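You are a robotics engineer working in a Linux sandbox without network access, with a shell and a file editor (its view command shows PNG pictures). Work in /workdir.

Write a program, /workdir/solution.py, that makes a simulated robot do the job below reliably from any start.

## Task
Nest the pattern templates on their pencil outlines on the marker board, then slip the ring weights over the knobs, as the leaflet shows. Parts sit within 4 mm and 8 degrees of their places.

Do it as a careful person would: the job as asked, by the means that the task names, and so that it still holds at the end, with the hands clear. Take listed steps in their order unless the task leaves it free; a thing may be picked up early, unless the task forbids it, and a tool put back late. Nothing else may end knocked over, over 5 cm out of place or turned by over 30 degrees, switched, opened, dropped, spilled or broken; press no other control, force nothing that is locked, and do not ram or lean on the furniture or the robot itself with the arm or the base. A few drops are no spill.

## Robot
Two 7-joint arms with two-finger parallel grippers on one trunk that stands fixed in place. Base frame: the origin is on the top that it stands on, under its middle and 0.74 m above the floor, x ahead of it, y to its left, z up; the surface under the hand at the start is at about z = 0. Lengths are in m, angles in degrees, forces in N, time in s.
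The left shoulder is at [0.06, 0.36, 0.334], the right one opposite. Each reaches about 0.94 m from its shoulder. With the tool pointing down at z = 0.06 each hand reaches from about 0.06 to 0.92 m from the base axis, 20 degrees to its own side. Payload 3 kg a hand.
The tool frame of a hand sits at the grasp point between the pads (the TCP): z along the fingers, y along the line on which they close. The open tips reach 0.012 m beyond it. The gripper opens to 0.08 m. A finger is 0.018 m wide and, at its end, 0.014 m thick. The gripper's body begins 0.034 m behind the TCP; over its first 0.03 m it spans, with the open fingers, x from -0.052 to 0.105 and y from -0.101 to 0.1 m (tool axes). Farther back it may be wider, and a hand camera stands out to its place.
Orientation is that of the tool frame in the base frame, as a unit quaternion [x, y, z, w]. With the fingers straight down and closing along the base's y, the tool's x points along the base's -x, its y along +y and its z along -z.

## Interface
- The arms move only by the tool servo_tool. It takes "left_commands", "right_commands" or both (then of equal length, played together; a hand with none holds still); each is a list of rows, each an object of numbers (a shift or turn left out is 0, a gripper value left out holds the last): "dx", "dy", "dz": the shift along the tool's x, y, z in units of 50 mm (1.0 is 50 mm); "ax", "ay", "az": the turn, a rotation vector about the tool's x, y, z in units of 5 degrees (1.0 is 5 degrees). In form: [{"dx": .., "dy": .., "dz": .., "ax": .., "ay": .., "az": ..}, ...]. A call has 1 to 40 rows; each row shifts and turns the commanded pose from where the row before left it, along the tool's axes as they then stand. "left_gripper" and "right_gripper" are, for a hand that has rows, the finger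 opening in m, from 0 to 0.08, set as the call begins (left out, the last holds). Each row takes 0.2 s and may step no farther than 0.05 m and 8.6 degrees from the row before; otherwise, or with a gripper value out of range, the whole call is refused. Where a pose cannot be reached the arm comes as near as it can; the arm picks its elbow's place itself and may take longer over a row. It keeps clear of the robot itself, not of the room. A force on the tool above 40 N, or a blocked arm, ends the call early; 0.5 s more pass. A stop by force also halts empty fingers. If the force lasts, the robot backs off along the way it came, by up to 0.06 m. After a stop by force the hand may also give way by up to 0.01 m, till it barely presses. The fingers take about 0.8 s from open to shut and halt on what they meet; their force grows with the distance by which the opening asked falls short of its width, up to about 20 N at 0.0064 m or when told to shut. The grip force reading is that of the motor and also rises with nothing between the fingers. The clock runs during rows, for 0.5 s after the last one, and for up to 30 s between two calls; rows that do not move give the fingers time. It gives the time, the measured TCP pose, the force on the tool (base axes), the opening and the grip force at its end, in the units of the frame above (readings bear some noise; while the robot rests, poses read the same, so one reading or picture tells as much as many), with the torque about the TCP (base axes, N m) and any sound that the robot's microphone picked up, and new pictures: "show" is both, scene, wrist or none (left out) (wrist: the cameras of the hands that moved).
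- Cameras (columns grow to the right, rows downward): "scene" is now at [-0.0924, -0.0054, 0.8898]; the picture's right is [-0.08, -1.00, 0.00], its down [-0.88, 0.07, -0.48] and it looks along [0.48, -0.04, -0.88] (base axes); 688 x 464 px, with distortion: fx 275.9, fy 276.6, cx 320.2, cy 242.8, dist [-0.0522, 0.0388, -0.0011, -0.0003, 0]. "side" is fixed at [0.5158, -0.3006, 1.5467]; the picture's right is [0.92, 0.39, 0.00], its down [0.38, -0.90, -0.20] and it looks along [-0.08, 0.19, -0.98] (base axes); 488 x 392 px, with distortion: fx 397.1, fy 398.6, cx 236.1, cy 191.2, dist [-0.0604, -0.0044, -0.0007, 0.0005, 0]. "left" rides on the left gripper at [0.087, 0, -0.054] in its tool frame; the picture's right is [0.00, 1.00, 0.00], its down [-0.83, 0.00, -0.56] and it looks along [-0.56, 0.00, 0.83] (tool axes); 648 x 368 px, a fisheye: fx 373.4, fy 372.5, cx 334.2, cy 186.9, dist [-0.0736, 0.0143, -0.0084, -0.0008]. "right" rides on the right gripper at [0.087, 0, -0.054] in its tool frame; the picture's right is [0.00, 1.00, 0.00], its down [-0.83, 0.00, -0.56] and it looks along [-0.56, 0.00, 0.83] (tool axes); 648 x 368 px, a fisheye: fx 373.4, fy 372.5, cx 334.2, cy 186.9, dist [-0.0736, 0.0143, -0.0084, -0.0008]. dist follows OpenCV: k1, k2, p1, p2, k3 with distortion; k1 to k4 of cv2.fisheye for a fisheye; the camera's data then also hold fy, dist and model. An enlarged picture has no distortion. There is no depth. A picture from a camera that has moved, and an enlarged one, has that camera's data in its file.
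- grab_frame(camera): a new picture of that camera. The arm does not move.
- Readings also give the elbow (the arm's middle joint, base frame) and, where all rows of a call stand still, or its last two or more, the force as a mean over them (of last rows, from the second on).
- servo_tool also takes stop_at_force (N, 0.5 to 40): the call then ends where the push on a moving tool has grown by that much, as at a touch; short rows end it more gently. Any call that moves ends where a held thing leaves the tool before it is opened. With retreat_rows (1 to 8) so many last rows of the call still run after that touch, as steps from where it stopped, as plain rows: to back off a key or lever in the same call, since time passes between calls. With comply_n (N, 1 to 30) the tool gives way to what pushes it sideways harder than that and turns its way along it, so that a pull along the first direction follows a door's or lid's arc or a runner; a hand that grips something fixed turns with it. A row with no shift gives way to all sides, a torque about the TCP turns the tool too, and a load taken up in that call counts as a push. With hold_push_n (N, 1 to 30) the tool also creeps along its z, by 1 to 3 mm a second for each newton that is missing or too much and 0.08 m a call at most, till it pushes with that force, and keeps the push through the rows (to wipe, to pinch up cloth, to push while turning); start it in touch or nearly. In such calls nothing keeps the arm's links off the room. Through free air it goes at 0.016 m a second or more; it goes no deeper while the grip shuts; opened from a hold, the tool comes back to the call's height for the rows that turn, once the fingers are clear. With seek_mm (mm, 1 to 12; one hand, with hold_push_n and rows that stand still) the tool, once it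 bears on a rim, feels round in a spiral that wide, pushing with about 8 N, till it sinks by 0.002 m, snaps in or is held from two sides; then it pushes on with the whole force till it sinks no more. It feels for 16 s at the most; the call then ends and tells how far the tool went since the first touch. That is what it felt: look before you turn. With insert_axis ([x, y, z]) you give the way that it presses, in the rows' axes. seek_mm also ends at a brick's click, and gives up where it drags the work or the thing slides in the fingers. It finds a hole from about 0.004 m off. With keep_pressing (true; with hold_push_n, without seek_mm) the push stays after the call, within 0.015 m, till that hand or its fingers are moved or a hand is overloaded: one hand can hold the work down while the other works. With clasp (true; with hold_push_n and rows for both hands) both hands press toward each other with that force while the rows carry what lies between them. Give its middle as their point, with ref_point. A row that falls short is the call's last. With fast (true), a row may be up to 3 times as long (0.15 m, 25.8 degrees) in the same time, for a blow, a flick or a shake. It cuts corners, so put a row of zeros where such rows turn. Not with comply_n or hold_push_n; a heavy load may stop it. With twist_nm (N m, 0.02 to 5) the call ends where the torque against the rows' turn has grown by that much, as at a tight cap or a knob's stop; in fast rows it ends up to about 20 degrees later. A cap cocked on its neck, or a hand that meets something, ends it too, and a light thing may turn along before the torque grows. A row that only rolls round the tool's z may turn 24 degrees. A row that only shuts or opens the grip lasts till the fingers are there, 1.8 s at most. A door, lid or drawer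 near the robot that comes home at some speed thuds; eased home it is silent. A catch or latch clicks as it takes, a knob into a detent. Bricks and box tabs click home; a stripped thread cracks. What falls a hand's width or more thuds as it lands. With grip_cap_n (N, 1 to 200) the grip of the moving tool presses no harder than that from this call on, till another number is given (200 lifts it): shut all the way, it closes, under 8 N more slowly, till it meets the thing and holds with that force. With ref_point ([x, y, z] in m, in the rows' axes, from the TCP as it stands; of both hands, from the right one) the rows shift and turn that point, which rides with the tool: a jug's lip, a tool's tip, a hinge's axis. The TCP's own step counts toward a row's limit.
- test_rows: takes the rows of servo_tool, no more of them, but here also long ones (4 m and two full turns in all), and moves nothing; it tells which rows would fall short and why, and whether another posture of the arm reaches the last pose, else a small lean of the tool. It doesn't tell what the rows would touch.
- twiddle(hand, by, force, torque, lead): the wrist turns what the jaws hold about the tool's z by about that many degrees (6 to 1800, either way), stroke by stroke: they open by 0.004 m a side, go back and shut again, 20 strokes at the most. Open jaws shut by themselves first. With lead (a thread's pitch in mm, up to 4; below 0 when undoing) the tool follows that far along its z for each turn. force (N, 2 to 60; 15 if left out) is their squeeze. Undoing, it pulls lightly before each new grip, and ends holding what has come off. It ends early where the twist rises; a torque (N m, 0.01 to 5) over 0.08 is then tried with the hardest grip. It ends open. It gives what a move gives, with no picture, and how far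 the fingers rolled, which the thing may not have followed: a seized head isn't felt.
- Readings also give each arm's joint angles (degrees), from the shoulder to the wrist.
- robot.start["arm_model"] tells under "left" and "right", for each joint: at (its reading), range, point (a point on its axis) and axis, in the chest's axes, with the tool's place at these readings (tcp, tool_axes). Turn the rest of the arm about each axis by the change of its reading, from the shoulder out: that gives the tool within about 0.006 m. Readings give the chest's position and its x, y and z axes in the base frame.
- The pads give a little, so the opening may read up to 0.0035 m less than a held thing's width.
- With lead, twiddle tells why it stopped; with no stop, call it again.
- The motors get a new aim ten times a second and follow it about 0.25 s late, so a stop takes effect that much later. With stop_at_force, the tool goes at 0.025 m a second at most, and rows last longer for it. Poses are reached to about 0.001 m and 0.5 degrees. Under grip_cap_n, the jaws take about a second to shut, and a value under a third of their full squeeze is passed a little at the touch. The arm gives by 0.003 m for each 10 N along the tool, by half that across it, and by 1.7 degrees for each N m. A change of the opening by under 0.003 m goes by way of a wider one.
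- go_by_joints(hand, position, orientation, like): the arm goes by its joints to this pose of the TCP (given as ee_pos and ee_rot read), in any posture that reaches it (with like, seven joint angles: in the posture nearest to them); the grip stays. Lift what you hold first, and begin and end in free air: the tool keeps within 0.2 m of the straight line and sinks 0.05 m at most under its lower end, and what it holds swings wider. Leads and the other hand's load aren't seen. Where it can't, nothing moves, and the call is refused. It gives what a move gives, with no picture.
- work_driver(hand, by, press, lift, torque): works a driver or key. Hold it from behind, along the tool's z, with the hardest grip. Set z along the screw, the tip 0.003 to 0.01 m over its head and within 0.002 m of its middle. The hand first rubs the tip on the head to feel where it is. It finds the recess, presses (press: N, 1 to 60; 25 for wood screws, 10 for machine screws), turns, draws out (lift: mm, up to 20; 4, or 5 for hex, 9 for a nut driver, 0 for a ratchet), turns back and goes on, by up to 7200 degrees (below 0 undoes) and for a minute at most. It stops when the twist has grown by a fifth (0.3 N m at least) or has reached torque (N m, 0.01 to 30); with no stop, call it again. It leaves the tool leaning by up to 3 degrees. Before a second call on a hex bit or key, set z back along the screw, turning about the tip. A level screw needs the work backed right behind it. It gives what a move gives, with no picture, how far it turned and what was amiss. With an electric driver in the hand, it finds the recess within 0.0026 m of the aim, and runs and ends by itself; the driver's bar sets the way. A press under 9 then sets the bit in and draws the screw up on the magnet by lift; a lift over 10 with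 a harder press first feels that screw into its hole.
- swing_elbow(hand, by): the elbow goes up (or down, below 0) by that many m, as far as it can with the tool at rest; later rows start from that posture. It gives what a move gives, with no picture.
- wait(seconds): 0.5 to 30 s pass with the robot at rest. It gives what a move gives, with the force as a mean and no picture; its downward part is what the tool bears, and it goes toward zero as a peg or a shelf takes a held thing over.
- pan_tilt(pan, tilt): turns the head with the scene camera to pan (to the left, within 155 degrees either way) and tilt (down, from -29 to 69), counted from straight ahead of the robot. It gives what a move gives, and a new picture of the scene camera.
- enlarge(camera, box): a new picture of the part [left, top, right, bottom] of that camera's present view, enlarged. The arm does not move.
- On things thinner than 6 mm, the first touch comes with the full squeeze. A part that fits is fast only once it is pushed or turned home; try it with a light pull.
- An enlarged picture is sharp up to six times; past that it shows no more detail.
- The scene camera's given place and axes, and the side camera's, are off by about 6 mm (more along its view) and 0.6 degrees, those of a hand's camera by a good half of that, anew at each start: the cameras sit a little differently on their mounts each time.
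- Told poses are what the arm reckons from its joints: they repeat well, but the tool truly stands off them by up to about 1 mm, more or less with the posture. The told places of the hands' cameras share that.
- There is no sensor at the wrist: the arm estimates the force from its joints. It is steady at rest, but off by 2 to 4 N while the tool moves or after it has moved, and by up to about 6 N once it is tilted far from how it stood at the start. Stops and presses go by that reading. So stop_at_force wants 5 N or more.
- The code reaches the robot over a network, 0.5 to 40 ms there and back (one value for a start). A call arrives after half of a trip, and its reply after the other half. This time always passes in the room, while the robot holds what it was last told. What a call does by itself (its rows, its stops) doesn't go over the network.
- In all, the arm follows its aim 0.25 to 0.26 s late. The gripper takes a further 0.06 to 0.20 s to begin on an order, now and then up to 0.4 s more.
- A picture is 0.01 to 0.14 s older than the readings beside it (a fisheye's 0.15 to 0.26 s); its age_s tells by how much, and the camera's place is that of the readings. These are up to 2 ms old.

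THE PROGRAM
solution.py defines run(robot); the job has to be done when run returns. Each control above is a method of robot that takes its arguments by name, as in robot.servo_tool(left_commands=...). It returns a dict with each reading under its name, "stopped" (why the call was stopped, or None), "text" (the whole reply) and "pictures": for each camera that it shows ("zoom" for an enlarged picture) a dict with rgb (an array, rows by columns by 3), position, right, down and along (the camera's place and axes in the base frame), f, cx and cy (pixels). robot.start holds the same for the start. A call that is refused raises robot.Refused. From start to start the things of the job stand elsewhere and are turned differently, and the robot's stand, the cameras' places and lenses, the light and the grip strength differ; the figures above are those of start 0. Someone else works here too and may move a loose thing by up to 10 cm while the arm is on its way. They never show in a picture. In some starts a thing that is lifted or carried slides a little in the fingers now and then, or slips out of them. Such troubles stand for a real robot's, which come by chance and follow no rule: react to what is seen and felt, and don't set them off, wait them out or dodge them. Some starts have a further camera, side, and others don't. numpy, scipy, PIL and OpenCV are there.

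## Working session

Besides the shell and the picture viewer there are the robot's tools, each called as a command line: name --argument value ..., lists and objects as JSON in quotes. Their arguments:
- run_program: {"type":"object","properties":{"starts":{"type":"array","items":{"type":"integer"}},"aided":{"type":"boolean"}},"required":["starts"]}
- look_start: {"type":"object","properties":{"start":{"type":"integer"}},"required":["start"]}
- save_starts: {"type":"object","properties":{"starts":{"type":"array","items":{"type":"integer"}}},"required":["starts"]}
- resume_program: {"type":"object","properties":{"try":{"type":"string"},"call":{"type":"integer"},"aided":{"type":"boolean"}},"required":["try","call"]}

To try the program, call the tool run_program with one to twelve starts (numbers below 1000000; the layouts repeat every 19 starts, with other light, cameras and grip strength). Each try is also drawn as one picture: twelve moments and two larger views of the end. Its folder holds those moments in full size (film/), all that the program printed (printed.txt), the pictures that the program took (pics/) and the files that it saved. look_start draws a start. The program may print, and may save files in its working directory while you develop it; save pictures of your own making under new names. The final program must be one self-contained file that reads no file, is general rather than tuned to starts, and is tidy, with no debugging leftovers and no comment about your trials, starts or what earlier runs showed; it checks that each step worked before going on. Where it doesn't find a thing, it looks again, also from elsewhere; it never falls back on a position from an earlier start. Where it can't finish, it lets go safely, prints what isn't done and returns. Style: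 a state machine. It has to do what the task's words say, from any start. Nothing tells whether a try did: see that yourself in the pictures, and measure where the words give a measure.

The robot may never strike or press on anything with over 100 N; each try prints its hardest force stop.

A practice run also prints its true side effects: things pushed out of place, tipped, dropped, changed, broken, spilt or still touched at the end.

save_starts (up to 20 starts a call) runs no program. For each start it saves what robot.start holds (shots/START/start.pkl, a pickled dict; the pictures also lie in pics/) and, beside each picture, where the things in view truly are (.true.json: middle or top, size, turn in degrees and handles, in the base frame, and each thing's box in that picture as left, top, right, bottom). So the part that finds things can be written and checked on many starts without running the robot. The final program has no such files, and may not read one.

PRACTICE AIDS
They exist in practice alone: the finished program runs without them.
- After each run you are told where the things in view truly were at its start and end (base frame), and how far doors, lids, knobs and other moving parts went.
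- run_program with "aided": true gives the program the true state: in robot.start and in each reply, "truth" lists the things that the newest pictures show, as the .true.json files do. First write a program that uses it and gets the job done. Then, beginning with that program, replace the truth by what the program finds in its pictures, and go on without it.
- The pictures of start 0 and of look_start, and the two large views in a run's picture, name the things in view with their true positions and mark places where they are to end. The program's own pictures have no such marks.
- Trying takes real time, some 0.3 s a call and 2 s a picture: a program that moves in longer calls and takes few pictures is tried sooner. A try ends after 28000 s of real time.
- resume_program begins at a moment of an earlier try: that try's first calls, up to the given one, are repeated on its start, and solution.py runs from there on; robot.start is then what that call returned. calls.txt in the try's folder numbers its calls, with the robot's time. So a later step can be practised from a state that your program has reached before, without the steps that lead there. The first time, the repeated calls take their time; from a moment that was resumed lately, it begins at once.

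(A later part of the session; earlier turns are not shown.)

View /workdir/pics/m0.png

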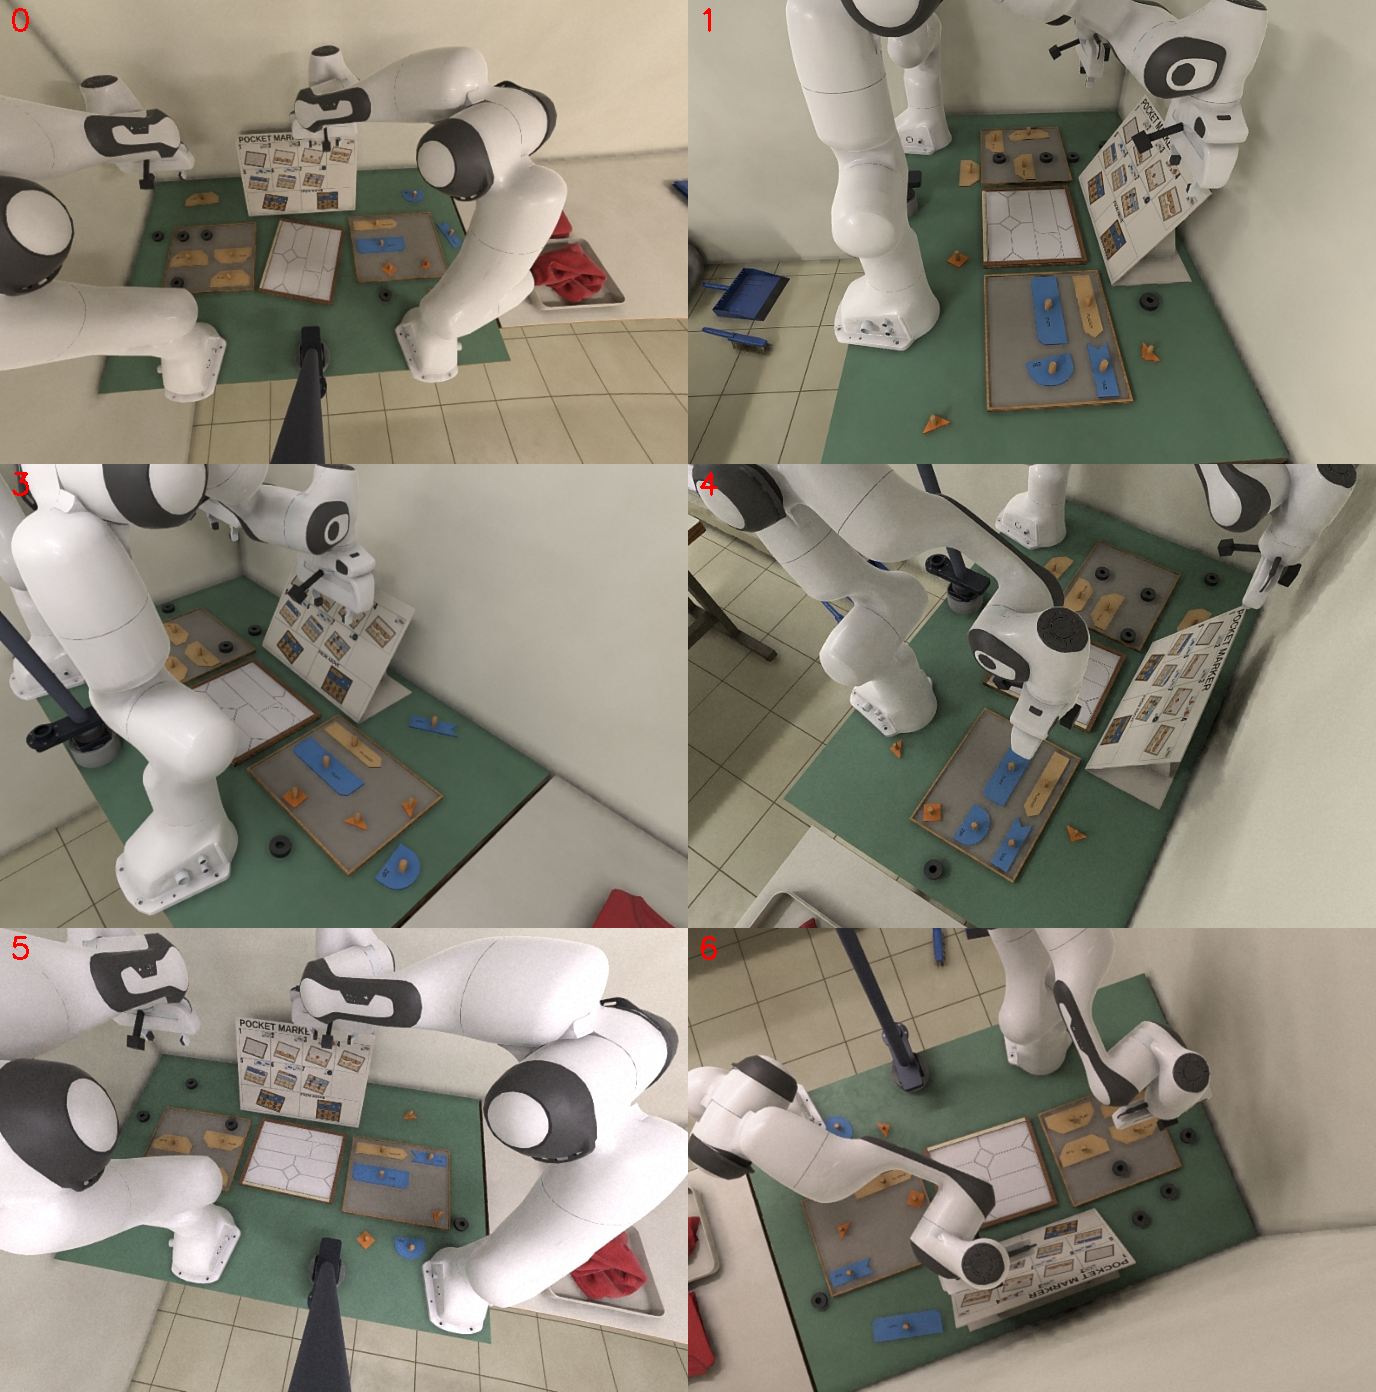

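View /workdir/pics/m6.png

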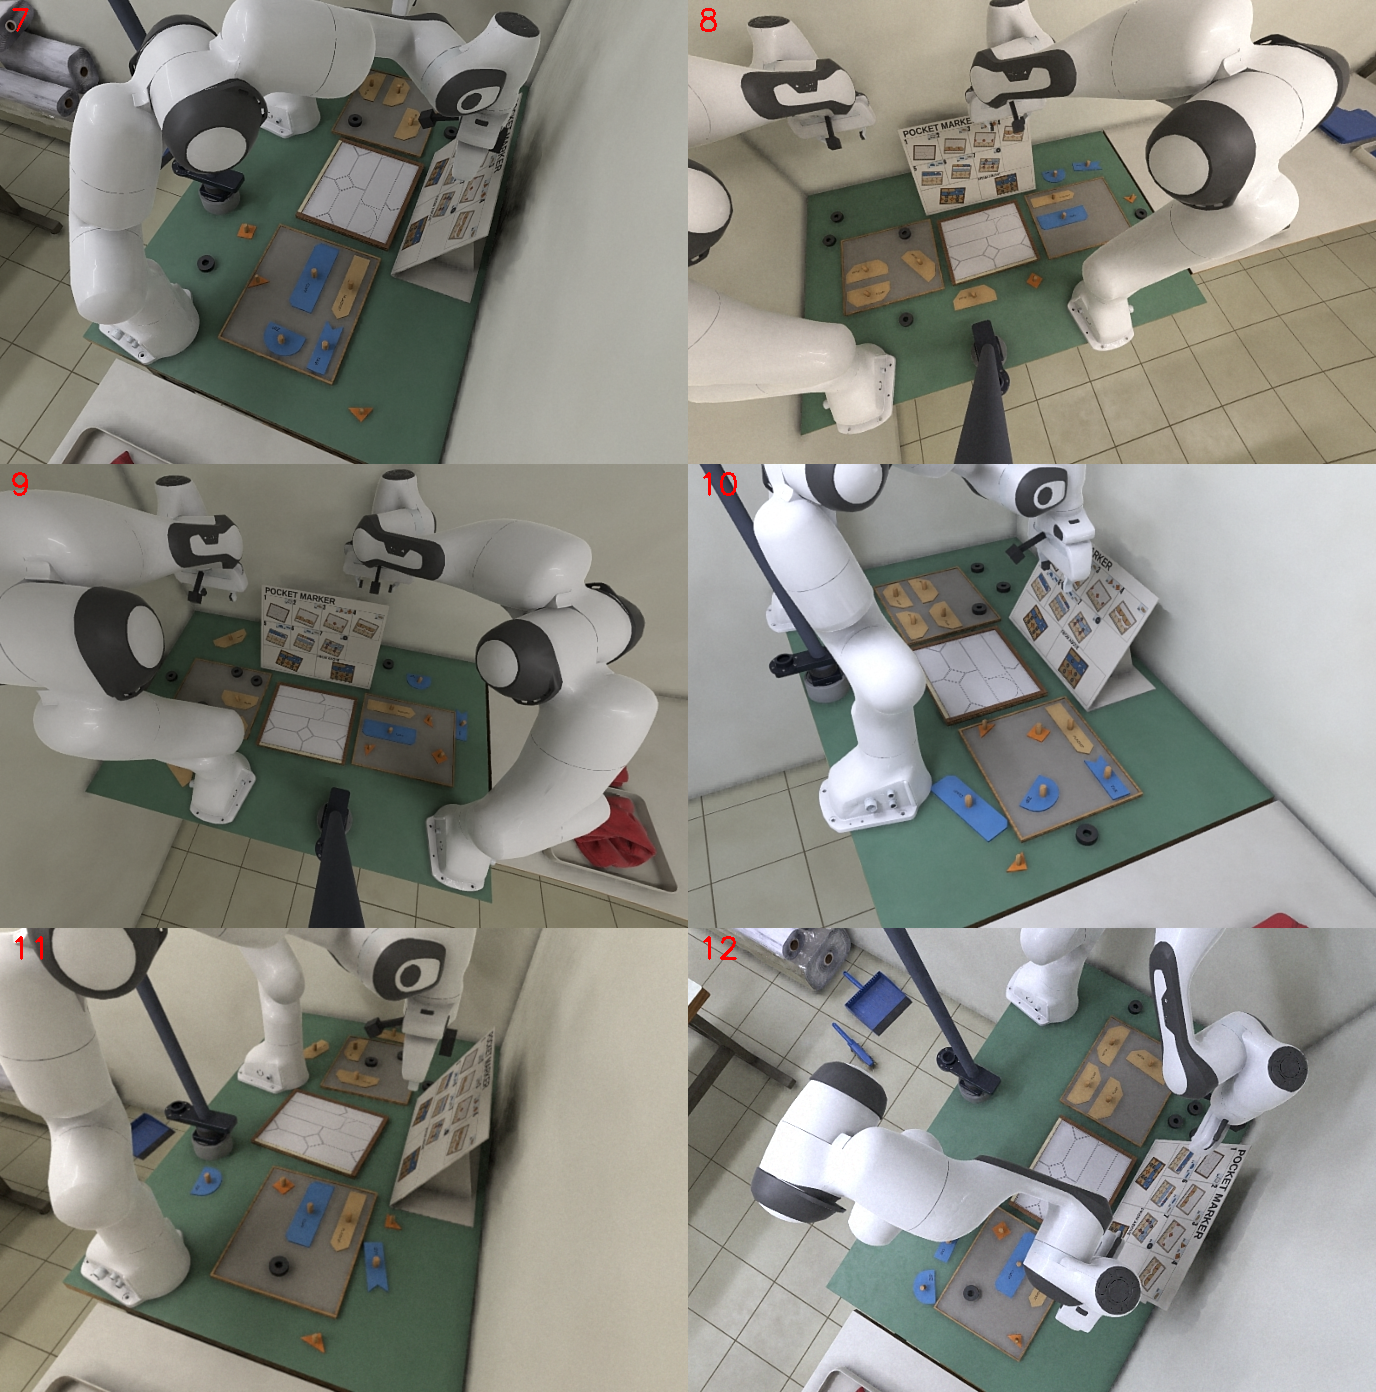

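View /workdir/pics/m12.png

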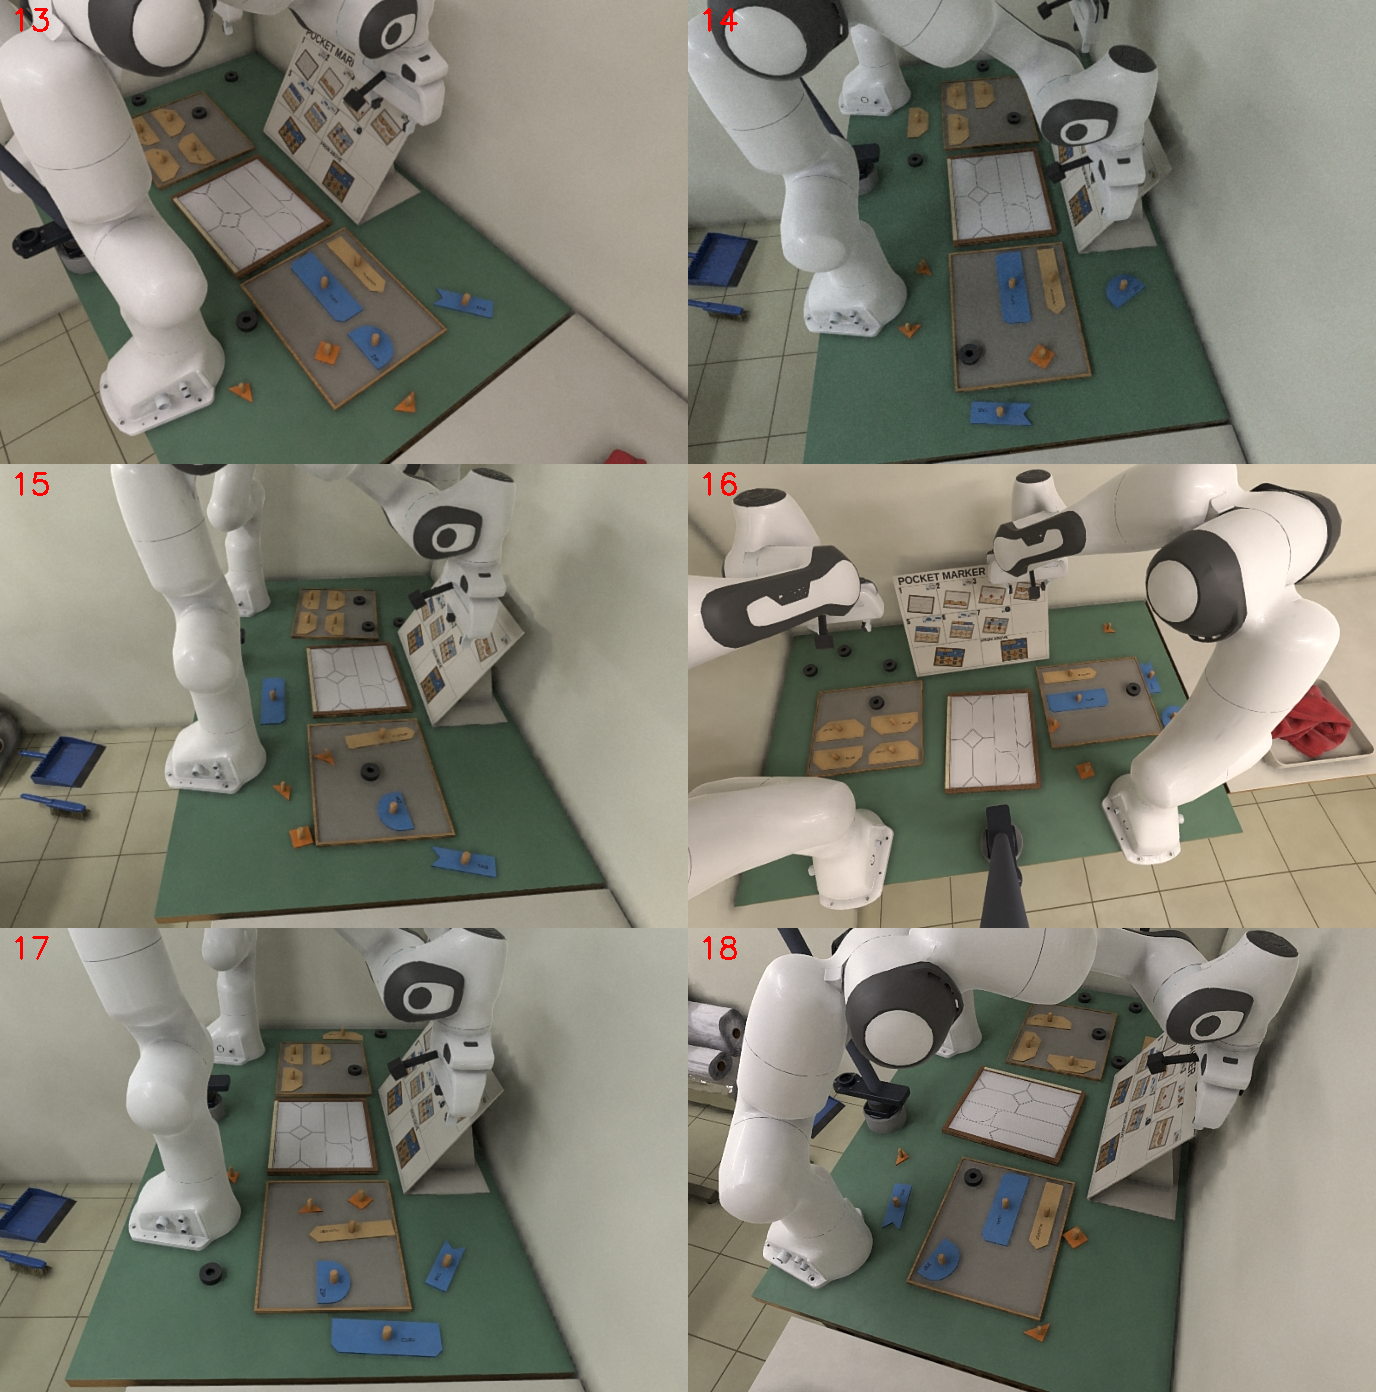

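```bash
cd /workdir; cat > truth.py <<'E'
import json,glob
def truth(s):
    T={}
    for f in glob.glob(f'shots/{s}/pics/*.true.json'):
        for t in json.load(open(f))['things']:
            T[(t['name'],tuple(t['centre']))]=t
    return [T[k] for k in sorted(T)]
if __name__=='__main__':
  for s in range(19):
    if s==2: continue
    print('---',s)
    print('; '.join(f"{t['name'].split()[0]} {t['centre'][0]:.2f},{t['centre'][1]:.2f},{t['foot_top_z'][0]*1000:.0f} {t['yaw']:.0f}" for t in truth(s)))
E
python truth.py
```

```text
--- 0
cuff 0.37,-0.27,6 -90; diamond 0.27,-0.28,6 -4; marker 0.33,0.01,0 165; placket 0.46,-0.27,6 -90; pocket 0.28,0.27,6 90; pocket 0.36,0.27,6 -90; pocket 0.36,0.42,6 90; pocket 0.63,0.42,0 94; ring 0.27,0.45,6 -86; ring 0.45,0.37,6 1; ring 0.45,0.46,6 -90; ring 0.46,0.56,0 -76; sleeve 0.40,-0.54,0 -161; vent 0.18,-0.43,0 125; vent 0.28,-0.42,6 57; zip 0.59,-0.45,0 87
--- 1
cuff 0.37,-0.37,6 -90; diamond 0.17,-0.21,0 9; marker 0.35,-0.09,0 -90; placket 0.46,-0.37,6 -90; pocket 0.19,0.15,0 89; pocket 0.28,0.32,6 -90; pocket 0.36,0.17,6 -90; pocket 0.39,0.36,6 -175; ring 0.29,0.21,6 -117; ring 0.43,0.21,6 -159; ring 0.52,0.21,0 158; ring 0.64,0.28,0 -58; sleeve 0.46,-0.52,6 -90; vent 0.14,-0.60,0 -70; vent 0.56,-0.50,0 27; zip 0.36,-0.52,6 -170
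--- 3
cuff 0.37,-0.37,6 -90; diamond 0.26,-0.40,6 50; marker 0.34,-0.09,0 -91; placket 0.46,-0.37,6 -90; pocket 0.28,0.17,6 90; pocket 0.28,0.32,6 -90; pocket 0.36,0.17,6 -90; pocket 0.36,0.32,6 90; ring 0.11,0.22,0 -18; ring 0.41,0.47,0 131; ring 0.44,0.15,6 124; ring 0.56,0.18,0 -152; sleeve 0.65,-0.44,0 122; vent 0.32,-0.52,6 -155; vent 0.42,-0.56,6 -67; zip 0.31,-0.65,0 -169
--- 4
cuff 0.37,-0.37,6 -90; diamond 0.27,-0.55,6 -12; marker 0.33,-0.08,0 3; placket 0.46,-0.37,6 -90; pocket 0.16,0.23,0 -97; pocket 0.28,0.17,6 90; pocket 0.36,0.17,6 -90; pocket 0.59,0.25,0 -95; ring 0.30,0.28,6 75; ring 0.45,0.28,6 27; ring 0.45,0.11,6 -33; ring 0.58,0.43,0 171; sleeve 0.46,-0.52,6 -90; vent 0.10,-0.47,0 30; vent 0.57,-0.44,0 88; zip 0.37,-0.53,6 -90
--- 5
cuff 0.32,-0.12,6 -90; diamond 0.11,-0.10,0 7; marker 0.33,0.16,0 -92; placket 0.41,-0.12,6 -90; pocket 0.23,0.42,6 90; pocket 0.23,0.57,6 -90; pocket 0.31,0.57,6 90; pocket 0.35,0.41,6 -92; ring 0.12,0.58,0 -13; ring 0.40,0.72,0 160; ring 0.41,0.40,6 89; ring 0.56,0.60,0 -167; sleeve 0.41,-0.27,6 -90; vent 0.22,-0.30,6 -127; vent 0.57,-0.20,0 -163; zip 0.11,-0.23,0 95
--- 6
cuff 0.64,-0.23,0 -102; diamond 0.33,-0.10,6 8; marker 0.34,0.11,0 -93; placket 0.26,-0.17,6 91; pocket 0.28,0.37,6 90; pocket 0.28,0.52,6 -90; pocket 0.36,0.37,6 -90; pocket 0.36,0.52,6 90; ring 0.43,0.65,0 -123; ring 0.45,0.44,6 156; ring 0.55,0.54,0 145; ring 0.59,0.44,0 -89; sleeve 0.46,-0.32,6 -90; vent 0.12,-0.12,0 -75; vent 0.34,-0.31,6 44; zip 0.07,-0.23,0 34
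--- 7
cuff 0.32,-0.12,6 -90; diamond 0.11,-0.07,0 143; marker 0.34,0.17,0 -92; placket 0.41,-0.12,6 -90; pocket 0.09,0.54,0 -87; pocket 0.23,0.57,6 -90; pocket 0.31,0.57,6 90; pocket 0.39,0.45,6 89; ring 0.23,0.40,6 130; ring 0.36,0.72,0 -140; ring 0.51,0.46,0 169; ring 0.57,0.57,0 -25; sleeve 0.41,-0.27,6 -90; vent 0.20,-0.18,6 -50; vent 0.53,-0.38,0 111; zip 0.31,-0.30,6 176
--- 8
cuff 0.37,-0.37,6 -90; diamond 0.17,-0.20,0 177; marker 0.36,-0.09,0 -89; placket 0.46,-0.37,6 -90; pocket 0.18,0.00,0 89; pocket 0.28,0.32,6 -90; pocket 0.34,0.15,6 34; pocket 0.36,0.32,6 90; ring 0.17,0.22,0 -34; ring 0.46,0.18,6 60; ring 0.51,0.44,0 92; ring 0.60,0.41,0 -13; sleeve 0.57,-0.56,0 79; vent 0.21,-0.59,0 -134; vent 0.37,-0.65,0 -11; zip 0.56,-0.41,0 85
--- 9
cuff 0.32,-0.12,6 -90; diamond 0.27,-0.29,6 173; marker 0.30,0.15,0 -90; placket 0.41,-0.12,6 -90; pocket 0.04,0.52,0 56; pocket 0.23,0.42,6 90; pocket 0.31,0.42,6 -90; pocket 0.57,0.56,0 -48; ring 0.25,0.53,6 52; ring 0.35,0.71,0 -102; ring 0.40,0.38,6 -90; ring 0.42,0.47,6 -157; sleeve 0.41,-0.36,0 179; vent 0.24,-0.06,6 -119; vent 0.39,-0.25,6 -74; zip 0.55,-0.20,0 92
--- 10
cuff 0.17,-0.47,0 109; diamond 0.39,-0.35,6 78; marker 0.34,-0.09,0 -90; placket 0.46,-0.37,6 -90; pocket 0.27,0.32,6 -89; pocket 0.27,0.17,6 91; pocket 0.35,0.32,6 91; pocket 0.35,0.17,6 -89; ring 0.46,0.15,6 -145; ring 0.54,0.37,0 -57; ring 0.57,0.24,0 -76; ring 0.60,0.14,0 -19; sleeve 0.46,-0.52,6 -90; vent 0.21,-0.64,0 121; vent 0.28,-0.29,6 -60; zip 0.32,-0.51,6 -142
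--- 11
cuff 0.32,-0.12,6 -90; diamond 0.23,-0.07,6 -70; marker 0.25,0.15,0 -7; placket 0.41,-0.12,6 -90; pocket 0.10,0.53,0 66; pocket 0.23,0.57,6 -90; pocket 0.28,0.41,6 -3; pocket 0.33,0.71,0 176; ring 0.30,0.51,6 94; ring 0.39,0.58,6 180; ring 0.49,0.45,0 100; ring 0.57,0.49,0 -167; sleeve 0.49,-0.21,0 110; vent 0.43,-0.39,0 -103; vent 0.50,-0.09,0 51; zip 0.05,-0.12,0 -83
--- 12
cuff 0.37,-0.37,6 -90; diamond 0.28,-0.32,6 -70; marker 0.38,-0.10,0 -90; placket 0.46,-0.37,6 -90; pocket 0.28,0.17,6 90; pocket 0.28,0.32,6 -90; pocket 0.35,0.16,6 89; pocket 0.41,0.32,6 174; ring 0.28,0.47,0 97; ring 0.30,-0.51,6 -21; ring 0.55,0.21,0 -89; ring 0.58,0.27,0 -26; ring 0.62,0.20,0 165; sleeve 0.17,-0.42,0 -84; vent 0.47,-0.54,6 -101; zip 0.18,-0.56,0 125
--- 13
cuff 0.37,-0.37,6 -90; diamond 0.28,-0.50,6 170; marker 0.35,-0.10,0 -87; placket 0.46,-0.37,6 -90; pocket 0.26,0.18,6 89; pocket 0.26,0.33,6 -91; pocket 0.35,0.17,6 -91; pocket 0.35,0.33,6 89; ring 0.32,0.48,0 16; ring 0.43,0.31,6 -89; ring 0.60,0.43,0 -6; ring 0.65,0.22,0 171; sleeve 0.57,-0.57,0 -52; vent 0.12,-0.47,0 -155; vent 0.34,-0.66,0 96; zip 0.37,-0.53,6 -90
--- 14
cuff 0.37,-0.37,6 -90; diamond 0.41,-0.54,6 -175; marker 0.36,-0.09,0 -89; placket 0.46,-0.37,6 -90; pocket 0.16,0.22,0 88; pocket 0.28,0.17,6 90; pocket 0.28,0.32,6 -90; pocket 0.36,0.32,6 90; ring 0.15,0.06,0 157; ring 0.37,0.47,0 81; ring 0.44,0.19,6 -1; ring 0.60,0.20,0 127; sleeve 0.32,-0.64,0 171; vent 0.14,-0.45,0 91; vent 0.17,-0.30,0 23; zip 0.61,-0.40,0 30
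--- 15
cuff 0.15,-0.16,0 90; diamond 0.20,-0.57,0 -123; marker 0.37,-0.09,0 -89; placket 0.40,-0.32,6 8; pocket 0.25,0.20,6 82; pocket 0.27,0.35,6 -98; pocket 0.34,0.19,6 -98; pocket 0.36,0.34,6 82; ring 0.44,0.32,6 93; ring 0.44,0.15,6 49; ring 0.55,0.18,0 -92; ring 0.65,0.27,0 92; sleeve 0.50,-0.65,0 -16; vent 0.17,-0.45,0 -140; vent 0.27,-0.37,6 -123; zip 0.39,-0.53,6 96
--- 16
cuff 0.37,-0.27,6 -90; diamond 0.16,-0.25,0 143; marker 0.28,-0.00,0 176; placket 0.46,-0.27,6 -90; pocket 0.28,0.27,6 90; pocket 0.28,0.42,6 -90; pocket 0.36,0.27,6 -90; pocket 0.36,0.42,6 90; ring 0.43,0.32,6 -108; ring 0.57,0.29,0 2; ring 0.58,0.54,0 -169; ring 0.65,0.44,0 -171; sleeve 0.42,-0.52,0 179; vent 0.30,-0.19,6 83; vent 0.62,-0.43,0 -58; zip 0.28,-0.54,0 -30
--- 17
cuff 0.40,-0.64,0 -4; diamond 0.38,-0.33,6 92; marker 0.30,-0.09,0 -90; placket 0.36,-0.41,6 -174; pocket 0.23,0.17,6 90; pocket 0.23,0.32,6 -90; pocket 0.31,0.32,6 90; pocket 0.39,0.46,0 177; ring 0.41,0.21,6 -58; ring 0.52,0.47,0 -21; ring 0.59,0.27,0 106; ring 0.62,0.19,0 -40; sleeve 0.53,-0.49,0 -121; vent 0.10,-0.24,0 -143; vent 0.28,-0.35,6 -87; zip 0.32,-0.53,6 -90
--- 18
cuff 0.37,-0.17,6 -90; diamond 0.53,-0.20,0 93; marker 0.31,0.11,0 176; placket 0.46,-0.17,6 -90; pocket 0.28,0.37,6 90; pocket 0.31,0.51,6 -174; pocket 0.41,0.33,6 3; pocket 0.62,0.45,0 87; ring 0.39,0.66,0 114; ring 0.46,0.48,6 -99; ring 0.54,0.37,0 -52; ring 0.55,0.65,0 116; sleeve 0.14,-0.23,0 101; vent 0.09,-0.10,0 -168; vent 0.51,-0.42,0 124; zip 0.28,-0.33,6 -106
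```

```bash
cd /workdir; cat > solution.py <<'E'
import numpy as np, cv2, pickle
from scipy.spatial.transform import Rotation as R
def run(robot):
    r=robot.start
    print(r.get('truth'))
    rows=[dict(dy=-0.9,dx=0.4,dz=-0.2) for _ in range(7)]
    r=robot.servo_tool(right_commands=rows,show='both')
    print(r['text']); print(r.keys())
    out=[r]
    for box in ([225,115,370,220],[235,125,305,175],[295,120,365,170],[240,165,310,215],[290,165,360,215],[245,215,360,310]):
        r=robot.enlarge(camera='scene',box=box)
        print(r['text'],{k:(v if k!='rgb' else v.shape) for k,v in r['pictures']['zoom'].items()})
        out.append(r)
    r=robot.enlarge(camera='right',box=[0,0,648,368])
    print(r['text'],{k:(v if k!='rgb' else v.shape) for k,v in r['pictures']['zoom'].items()})
    r=robot.enlarge(camera='right',box=[200,0,400,200])
    print(r['text'],{k:(v if k!='rgb' else v.shape) for k,v in r['pictures']['zoom'].items()})
    print(r.get('truth'))
E
```

```text
(no output)
```

run_program --starts '[0]' --aided true

```text
start 0: the program crashed; ended at 0 s after 1 calls; force stops 0; side effects: none; picture: runs/002_start0/film.png
truly, at the start (base frame, m): marker board middle [0.334, 0.011, 0.007], turned 165.0 degrees; pocket flap template middle [0.634, 0.416, 0.015], turned 94.0 degrees; pocket flap template middle [0.275, 0.268, 0.021], turned 90.0 degrees; diamond gusset template middle [0.271, -0.285, 0.021], turned -4.0 degrees; vent gusset template middle [0.177, -0.43, 0.015], turned 125.0 degrees; vent gusset template middle [0.277, -0.423, 0.021], turned 57.0 degrees; pocket flap template middle [0.362, 0.422, 0.021], turned 90.0 degrees; pocket flap template middle [0.362, 0.268, 0.021], turned -90.0 degrees; cuff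 template middle [0.368, -0.272, 0.021], turned -90.0 degrees; zip guard template middle [0.587, -0.449, 0.015], turned 87.0 degrees; placket template middle [0.457, -0.268, 0.021], turned -90.0 degrees; sleeve tab template middle [0.4, -0.544, 0.015], turned -161.0 degrees; ring weight middle [0.453, 0.459, 0.013], turned -90.0 degrees; ring weight middle [0.267, 0.449, 0.013], turned -86.0 degrees; ring weight middle [0.464, 0.56, 0.007], turned -76.0 degrees; ring weight middle [0.452, 0.371, 0.013], turned 1.0 degrees
truly, at the end (base frame, m): marker board middle [0.334, 0.011, 0.007], turned 165.0 degrees; pocket flap template middle [0.634, 0.416, 0.015], turned 94.0 degrees; pocket flap template middle [0.275, 0.268, 0.021], turned 90.0 degrees; diamond gusset template middle [0.271, -0.285, 0.021], turned -4.0 degrees; vent gusset template middle [0.177, -0.43, 0.015], turned 125.0 degrees; vent gusset template middle [0.277, -0.423, 0.021], turned 57.0 degrees; pocket flap template middle [0.362, 0.422, 0.021], turned 90.0 degrees; pocket flap template middle [0.362, 0.268, 0.021], turned -90.0 degrees; cuff template middle [0.368, -0.272, 0.021], turned -90.0 degrees; zip guard template middle [0.587, -0.449, 0.015], turned 87.0 degrees; placket template middle [0.457, -0.268, 0.021], turned -90.0 degrees; sleeve tab template middle [0.4, -0.544, 0.015], turned -161.0 degrees; ring weight middle [0.453, 0.459, 0.013], turned -90.0 degrees; ring weight middle [0.267, 0.449, 0.013], turned -86.0 degrees; ring weight middle [0.464, 0.56, 0.007], turned -76.0 degrees; ring weight middle [0.452, 0.371, 0.013], turned 1.0 degrees
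: 'diamond gusset template', 'centre': [0.271, -0.285, 0.021], 'size': [0.054, 0.054, 0.03], 'yaw': -4.0, 'tilt': 0, 'foot_top_z': [0.006, 0.036]}, {'name': 'vent gusset template', 'centre': [0.177, -0.43, 0.015], 'size': [0.027, 0.052, 0.03], 'yaw': 125.0, 'tilt': 0, 'foot_top_z': [0.0, 0.03]}, {'name': 'vent gusset template', 'centre': [0.277, -0.423, 0.021], 'size': [0.027, 0.052, 0.03], 'yaw': 57.0, 'tilt': 0, 'foot_top_z': [0.006, 0.036]}, {'name': 'pocket flap template', 'centre': [0.362, 0.422, 0.021], 'size': [0.135, 0.059, 0.03], 'yaw': 90.0, 'tilt': 0, 'foot_top_z': [0.006, 0.036]}, {'name': 'pocket flap template', 'centre': [0.362, 0.268, 0.021], 'size': [0.135, 0.059, 0.03], 'yaw': -90.0, 'tilt': 0, 'foot_top_z': [0.006, 0.036]}, {'name': 'cuff template', 'centre': [0.368, -0.272, 0.021], 'size': [0.18, 0.06, 0.03], 'yaw': -90.0, 'tilt': 0, 'foot_top_z': [0.006, 0.036]}, {'name': 'zip guard template', 'centre': [0.587, -0.449, 0.015], 'size': [0.09, 0.06, 0.03], 'yaw': 87.0, 'tilt': 0, 'foot_top_z': [0.0, 0.03]}, {'name': 'placket template', 'centre': [0.457, -0.268, 0.021], 'size': [0.17, 0.04, 0.03], 'yaw': -90.0, 'tilt': 0, 'foot_top_z': [0.006, 0.036]}, {'name': 'sleeve tab template', 'centre': [0.4, -0.544, 0.015], 'size': [0.116, 0.04, 0.03], 'yaw': -161.0, 'tilt': 0, 'foot_top_z': [0.0, 0.03]}, {'name': 'ring weight', 'centre': [0.453, 0.459, 0.013], 'size': [0.042, 0.042, 0.014], 'yaw': -90.0, 'tilt': 0, 'foot_top_z': [0.006, 0.02]}, {'name': 'ring weight', 'centre': [0.267, 0.449, 0.013], 'size': [0.042, 0.042, 0.014], 'yaw': -86.0, 'tilt': 0, 'foot_top_z': [0.006, 0.02]}, {'name': 'ring weight', 'centre': [0.464, 0.56, 0.007], 'size': [0.042, 0.042, 0.014], 'yaw': -76.0, 'tilt': 0, 'foot_top_z': [0.0, 0.014]}, {'name': 'ring weight', 'centre': [0.452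, 0.371, 0.013], 'size': [0.042, 0.042, 0.014], 'yaw': 1.0, 'tilt': 0, 'foot_top_z': [0.006, 0.02]}]
Traceback (most recent call last):
  File "solution.py", line 7, in run
    r=robot.servo_tool(right_commands=rows,show='both')
Refused: row 1 steps farther than a row can; nothing moved
```

```bash
cd /workdir; sed -i 's/dy=-0.9,dx=0.4/dy=-0.85,dx=0.4/; /truth/d' solution.py
```

```text
(no output)
```

run_program --starts '[0]'

```text
start 0: the program ran to its end; ended at 2 s after 9 calls; force stops 0; side effects: none; picture: runs/003_start0/film.png
truly, at the start (base frame, m): marker board middle [0.334, 0.011, 0.007], turned 165.0 degrees; pocket flap template middle [0.634, 0.416, 0.015], turned 94.0 degrees; pocket flap template middle [0.275, 0.268, 0.021], turned 90.0 degrees; diamond gusset template middle [0.271, -0.285, 0.021], turned -4.0 degrees; vent gusset template middle [0.177, -0.43, 0.015], turned 125.0 degrees; vent gusset template middle [0.277, -0.423, 0.021], turned 57.0 degrees; pocket flap template middle [0.362, 0.422, 0.021], turned 90.0 degrees; pocket flap template middle [0.362, 0.268, 0.021], turned -90.0 degrees; cuff template middle [0.368, -0.272, 0.021], turned -90.0 degrees; zip guard template middle [0.587, -0.449, 0.015], turned 87.0 degrees; placket template middle [0.457, -0.268, 0.021], turned -90.0 degrees; sleeve tab template middle [0.4, -0.544, 0.015], turned -161.0 degrees; ring weight middle [0.453, 0.459, 0.013], turned -90.0 degrees; ring weight middle [0.267, 0.449, 0.013], turned -86.0 degrees; ring weight middle [0.464, 0.56, 0.007], turned -76.0 degrees; ring weight middle [0.452, 0.371, 0.013], turned 1.0 degrees
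truly, at the end (base frame, m): marker board middle [0.334, 0.011, 0.007], turned 165.0 degrees; pocket flap template middle [0.634, 0.416, 0.015], turned 94.0 degrees; pocket flap template middle [0.275, 0.268, 0.021], turned 90.0 degrees; diamond gusset template middle [0.271, -0.285, 0.021], turned -4.0 degrees; vent gusset template middle [0.177, -0.43, 0.015], turned 125.0 degrees; vent gusset template middle [0.277, -0.423, 0.021], turned 57.0 degrees; pocket flap template middle [0.362, 0.422, 0.021], turned 90.0 degrees; pocket flap template middle [0.362, 0.268, 0.021], turned -90.0 degrees; cuff template middle [0.368, -0.272, 0.021], turned -90.0 degrees; zip guard template middle [0.587, -0.449, 0.015], turned 87.0 degrees; placket template middle [0.457, -0.268, 0.021], turned -90.0 degrees; sleeve tab template middle [0.4, -0.544, 0.015], turned -161.0 degrees; ring weight middle [0.453, 0.459, 0.013], turned -90.0 degrees; ring weight middle [0.267, 0.449, 0.013], turned -86.0 degrees; ring weight middle [0.464, 0.56, 0.007], turned -76.0 degrees; ring weight middle [0.452, 0.371, 0.013], turned 1.0 degrees
ad pan, tilt', 'pictures'])
4.32 times; it has an f, cx and cy of its own {'position': array([-0.0925, -0.0054,  0.8898]), 'right': array([-0.0796, -0.9968,  0.    ]), 'down': array([-0.8755,  0.0699, -0.4781]), 'along': array([ 0.4766, -0.0381, -0.8783]), 'f': 1191.7, 'cx': 443.4, 'cy': 556.8, 'age_s': 0.023, 'rgb': (459, 688, 3)}
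9.02 times; it has an f, cx and cy of its own {'position': array([-0.0925, -0.0054,  0.8898]), 'right': array([-0.0796, -0.9968,  0.    ]), 'down': array([-0.8755,  0.0699, -0.4781]), 'along': array([ 0.4766, -0.0381, -0.8783]), 'f': 2487.5, 'cx': 800.7, 'cy': 1069.9, 'age_s': 0.019, 'rgb': (459, 688, 3)}
9.05 times; it has an f, cx and cy of its own {'position': array([-0.0925, -0.0054,  0.8898]), 'right': array([-0.0796, -0.9968,  0.    ]), 'down': array([-0.8755,  0.0699, -0.4781]), 'along': array([ 0.4766, -0.0381, -0.8783]), 'f': 2495.9, 'cx': 254.2, 'cy': 1117.6, 'age_s': 0.016, 'rgb': (459, 688, 3)}
9.11 times; it has an f, cx and cy of its own {'position': array([-0.0925, -0.0054,  0.8898]), 'right': array([-0.0796, -0.9968,  0.    ]), 'down': array([-0.8755,  0.0699, -0.4781]), 'along': array([ 0.4766, -0.0381, -0.8783]), 'f': 2512.9, 'cx': 757.8, 'cy': 710.8, 'age_s': 0.022, 'rgb': (459, 688, 3)}
9.14 times; it has an f, cx and cy of its own {'position': array([-0.0925, -0.0054,  0.8898]), 'right': array([-0.0796, -0.9968,  0.    ]), 'down': array([-0.8755,  0.0699, -0.4781]), 'along': array([ 0.4766, -0.038 , -0.8783]), 'f': 2521.4, 'cx': 299.4, 'cy': 711.7, 'age_s': 0.029, 'rgb': (459, 688, 3)}
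4.81 times; it has an f, cx and cy of its own {'position': array([-0.0925, -0.0054,  0.8898]), 'right': array([-0.0796, -0.9968,  0.    ]), 'down': array([-0.8755,  0.0699, -0.4781]), 'along': array([ 0.4766, -0.038 , -0.8783]), 'f': 1327.4, 'cx': 429.7, 'cy': 133.6, 'age_s': 0.025, 'rgb': (459, 688, 3)}
0.47 times; it has an f, cx and cy of its own {'position': array([ 0.397 , -0.3774,  0.3882]), 'right': array([ 1.1e-03,  1.0e+00, -4.0e-04]), 'down': array([ 8.270e-01, -7.000e-04,  5.621e-01]), 'along': array([ 0.5621, -0.001 , -0.827 ]), 'f': 176.0, 'cx': 377.2, 'cy': 377.2, 'age_s': 0.194, 'rgb': (648, 648, 3)}
2.73 times; it has an f, cx and cy of its own {'position': array([ 0.397 , -0.3774,  0.3882]), 'right': array([ 1.1e-03,  1.0e+00, -4.0e-04]), 'down': array([ 8.270e-01, -6.000e-04,  5.621e-01]), 'along': array([ 0.5621, -0.001 , -0.827 ]), 'f': 1019.3, 'cx': 440.4, 'cy': 610.0, 'age_s': 0.19, 'rgb': (648, 648, 3)}
```

```bash
cd /workdir; ls -R runs/003_start0; head -c 1800 runs/003_start0/printed.txt; cat runs/003_start0/calls.txt | cut -c1-200; python -c "
import cv2,glob,numpy as np
f=sorted(glob.glob('runs/003_start0/pics/*zoom*.png'));print(f)
im=[cv2.imread(x) for x in f]
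cv2.imwrite('pics/a.png',np.vstack([np.hstack(im[1:3]),np.hstack(im[3:5]),np.hstack([im[0],im[5]])]))
cv2.imwrite('pics/b.png',np.hstack(im[6:8]))
"
```

```text
runs/003_start0:
calls.txt
film
film.png
pics
printed.txt
solution.py

runs/003_start0/film:
00_0s.png
01_0s.png
02_0s.png
03_2s.png
04_2s.png
05_2s.png
06_2s.png
07_2s.png
08_2s.png
09_2s.png
10_2s.png
11_2s.png

runs/003_start0/pics:
000_left.json
000_left.png
000_right.json
000_right.png
000_scene.json
000_scene.png
000_side.json
000_side.png
001_right.json
001_right.png
001_scene.json
001_scene.png
002_zoom.json
002_zoom.png
003_zoom.json
003_zoom.png
004_zoom.json
004_zoom.png
005_zoom.json
005_zoom.png
006_zoom.json
006_zoom.png
007_zoom.json
007_zoom.png
008_zoom.json
008_zoom.png
009_zoom.json
009_zoom.png
t: 2.1
left_ee_pos: [0.5049, 0.4035, 0.2796]
left_ee_rot: [0.001, 1.0, 0.0, 0.0]
left_force: [-0.2, -0.2, 0.8]
left_moment: [-0.05, -0.06, -0.1]
left_gripper_width: 0.08
left_grip_force: 0.0
left_joint angles: [-6.8, -13.5, 1.1, 141.9, 0.3, 51.6, -6.0]
left_elbow: [0.067, 0.3589, 0.661]
right_ee_pos: [0.4841, -0.3764, 0.3348]
right_ee_rot: [0.001, 1.0, 0.001, 0.001]
right_force: [0.0, -0.9, -0.6]
right_moment: [0.03, -0.06, -0.14]
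right_gripper_width: 0.08
right_grip_force: 0.1
right_joint angles: [6.6, -21.7, -8.3, 140.8, -3.4, 60.6, 0.6]
right_elbow: [0.0209, -0.3771, 0.658]
right joints allow a turn about the tool's z of: [130.0, -250.0]
chest position: [-0.0002, 0.0001, 0.3341]
chest axes: [[1.0, -0.0002, 0.0], [0.0002, 1.0, 0.0], [0.0, 0.0, 1.0]]
head pan, tilt: [-4.6, 61.4]
dict_keys(['stopped', 'text', 't', 'left_ee_pos', 'left_ee_rot', 'left_force', 'left_moment', 'left_gripper_width', 'left_grip_force', 'left_joint angles', 'left_elbow', 'right_ee_pos', 'right_ee_rot', 'right_force', 'right_moment', 'right_gripper_width', 'right_grip_force', 'right_joint angles', 'right_elbow', "right joints allow a turn about the tool's z of", 'chest position', 'chest axes', 'head pan, tilt', 'pictures'])
4.32 times; it has an f, cx and cy of its own {'position': array([-0.0925, -0.0054,  0.8898]), 'right': array([-0.0796, -0.9968,  0.    ]), 'down': array([-0.8755,  0.0699, -0.4781]), 'along': array([ 0.4766, -0.0381, -0.8783]), 'f': 1191.7, 'cx': 443.4, 'cy': 556.8, 'age_s': 0.023, 'rgb': (459, 688, 3)}
9.02 times; it has an f, cx and cy of its own {'position': array([-0.0925, -0.0054,  0.8898]), 'right': array([-0.0796, -0.9968,  0.    ]), 'down': array([-0.8755,  0.0699, -0.4781]), 'along': array([ 0.4766, -0.0381, -0.8783]), 'f': 2487.5, 'cx': 800.7, 'cy': 1069.9, 'age_s'1 2.1 s servo_tool
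2 2.2 s enlarge
3 2.2 s enlarge
4 2.2 s enlarge
5 2.3 s enlarge
6 2.3 s enlarge
7 2.3 s enlarge
8 2.4 s enlarge
9 2.4 s enlarge
['runs/003_start0/pics/002_zoom.png', 'runs/003_start0/pics/003_zoom.png', 'runs/003_start0/pics/004_zoom.png', 'runs/003_start0/pics/005_zoom.png', 'runs/003_start0/pics/006_zoom.png', 'runs/003_start0/pics/007_zoom.png', 'runs/003_start0/pics/008_zoom.png', 'runs/003_start0/pics/009_zoom.png']
```

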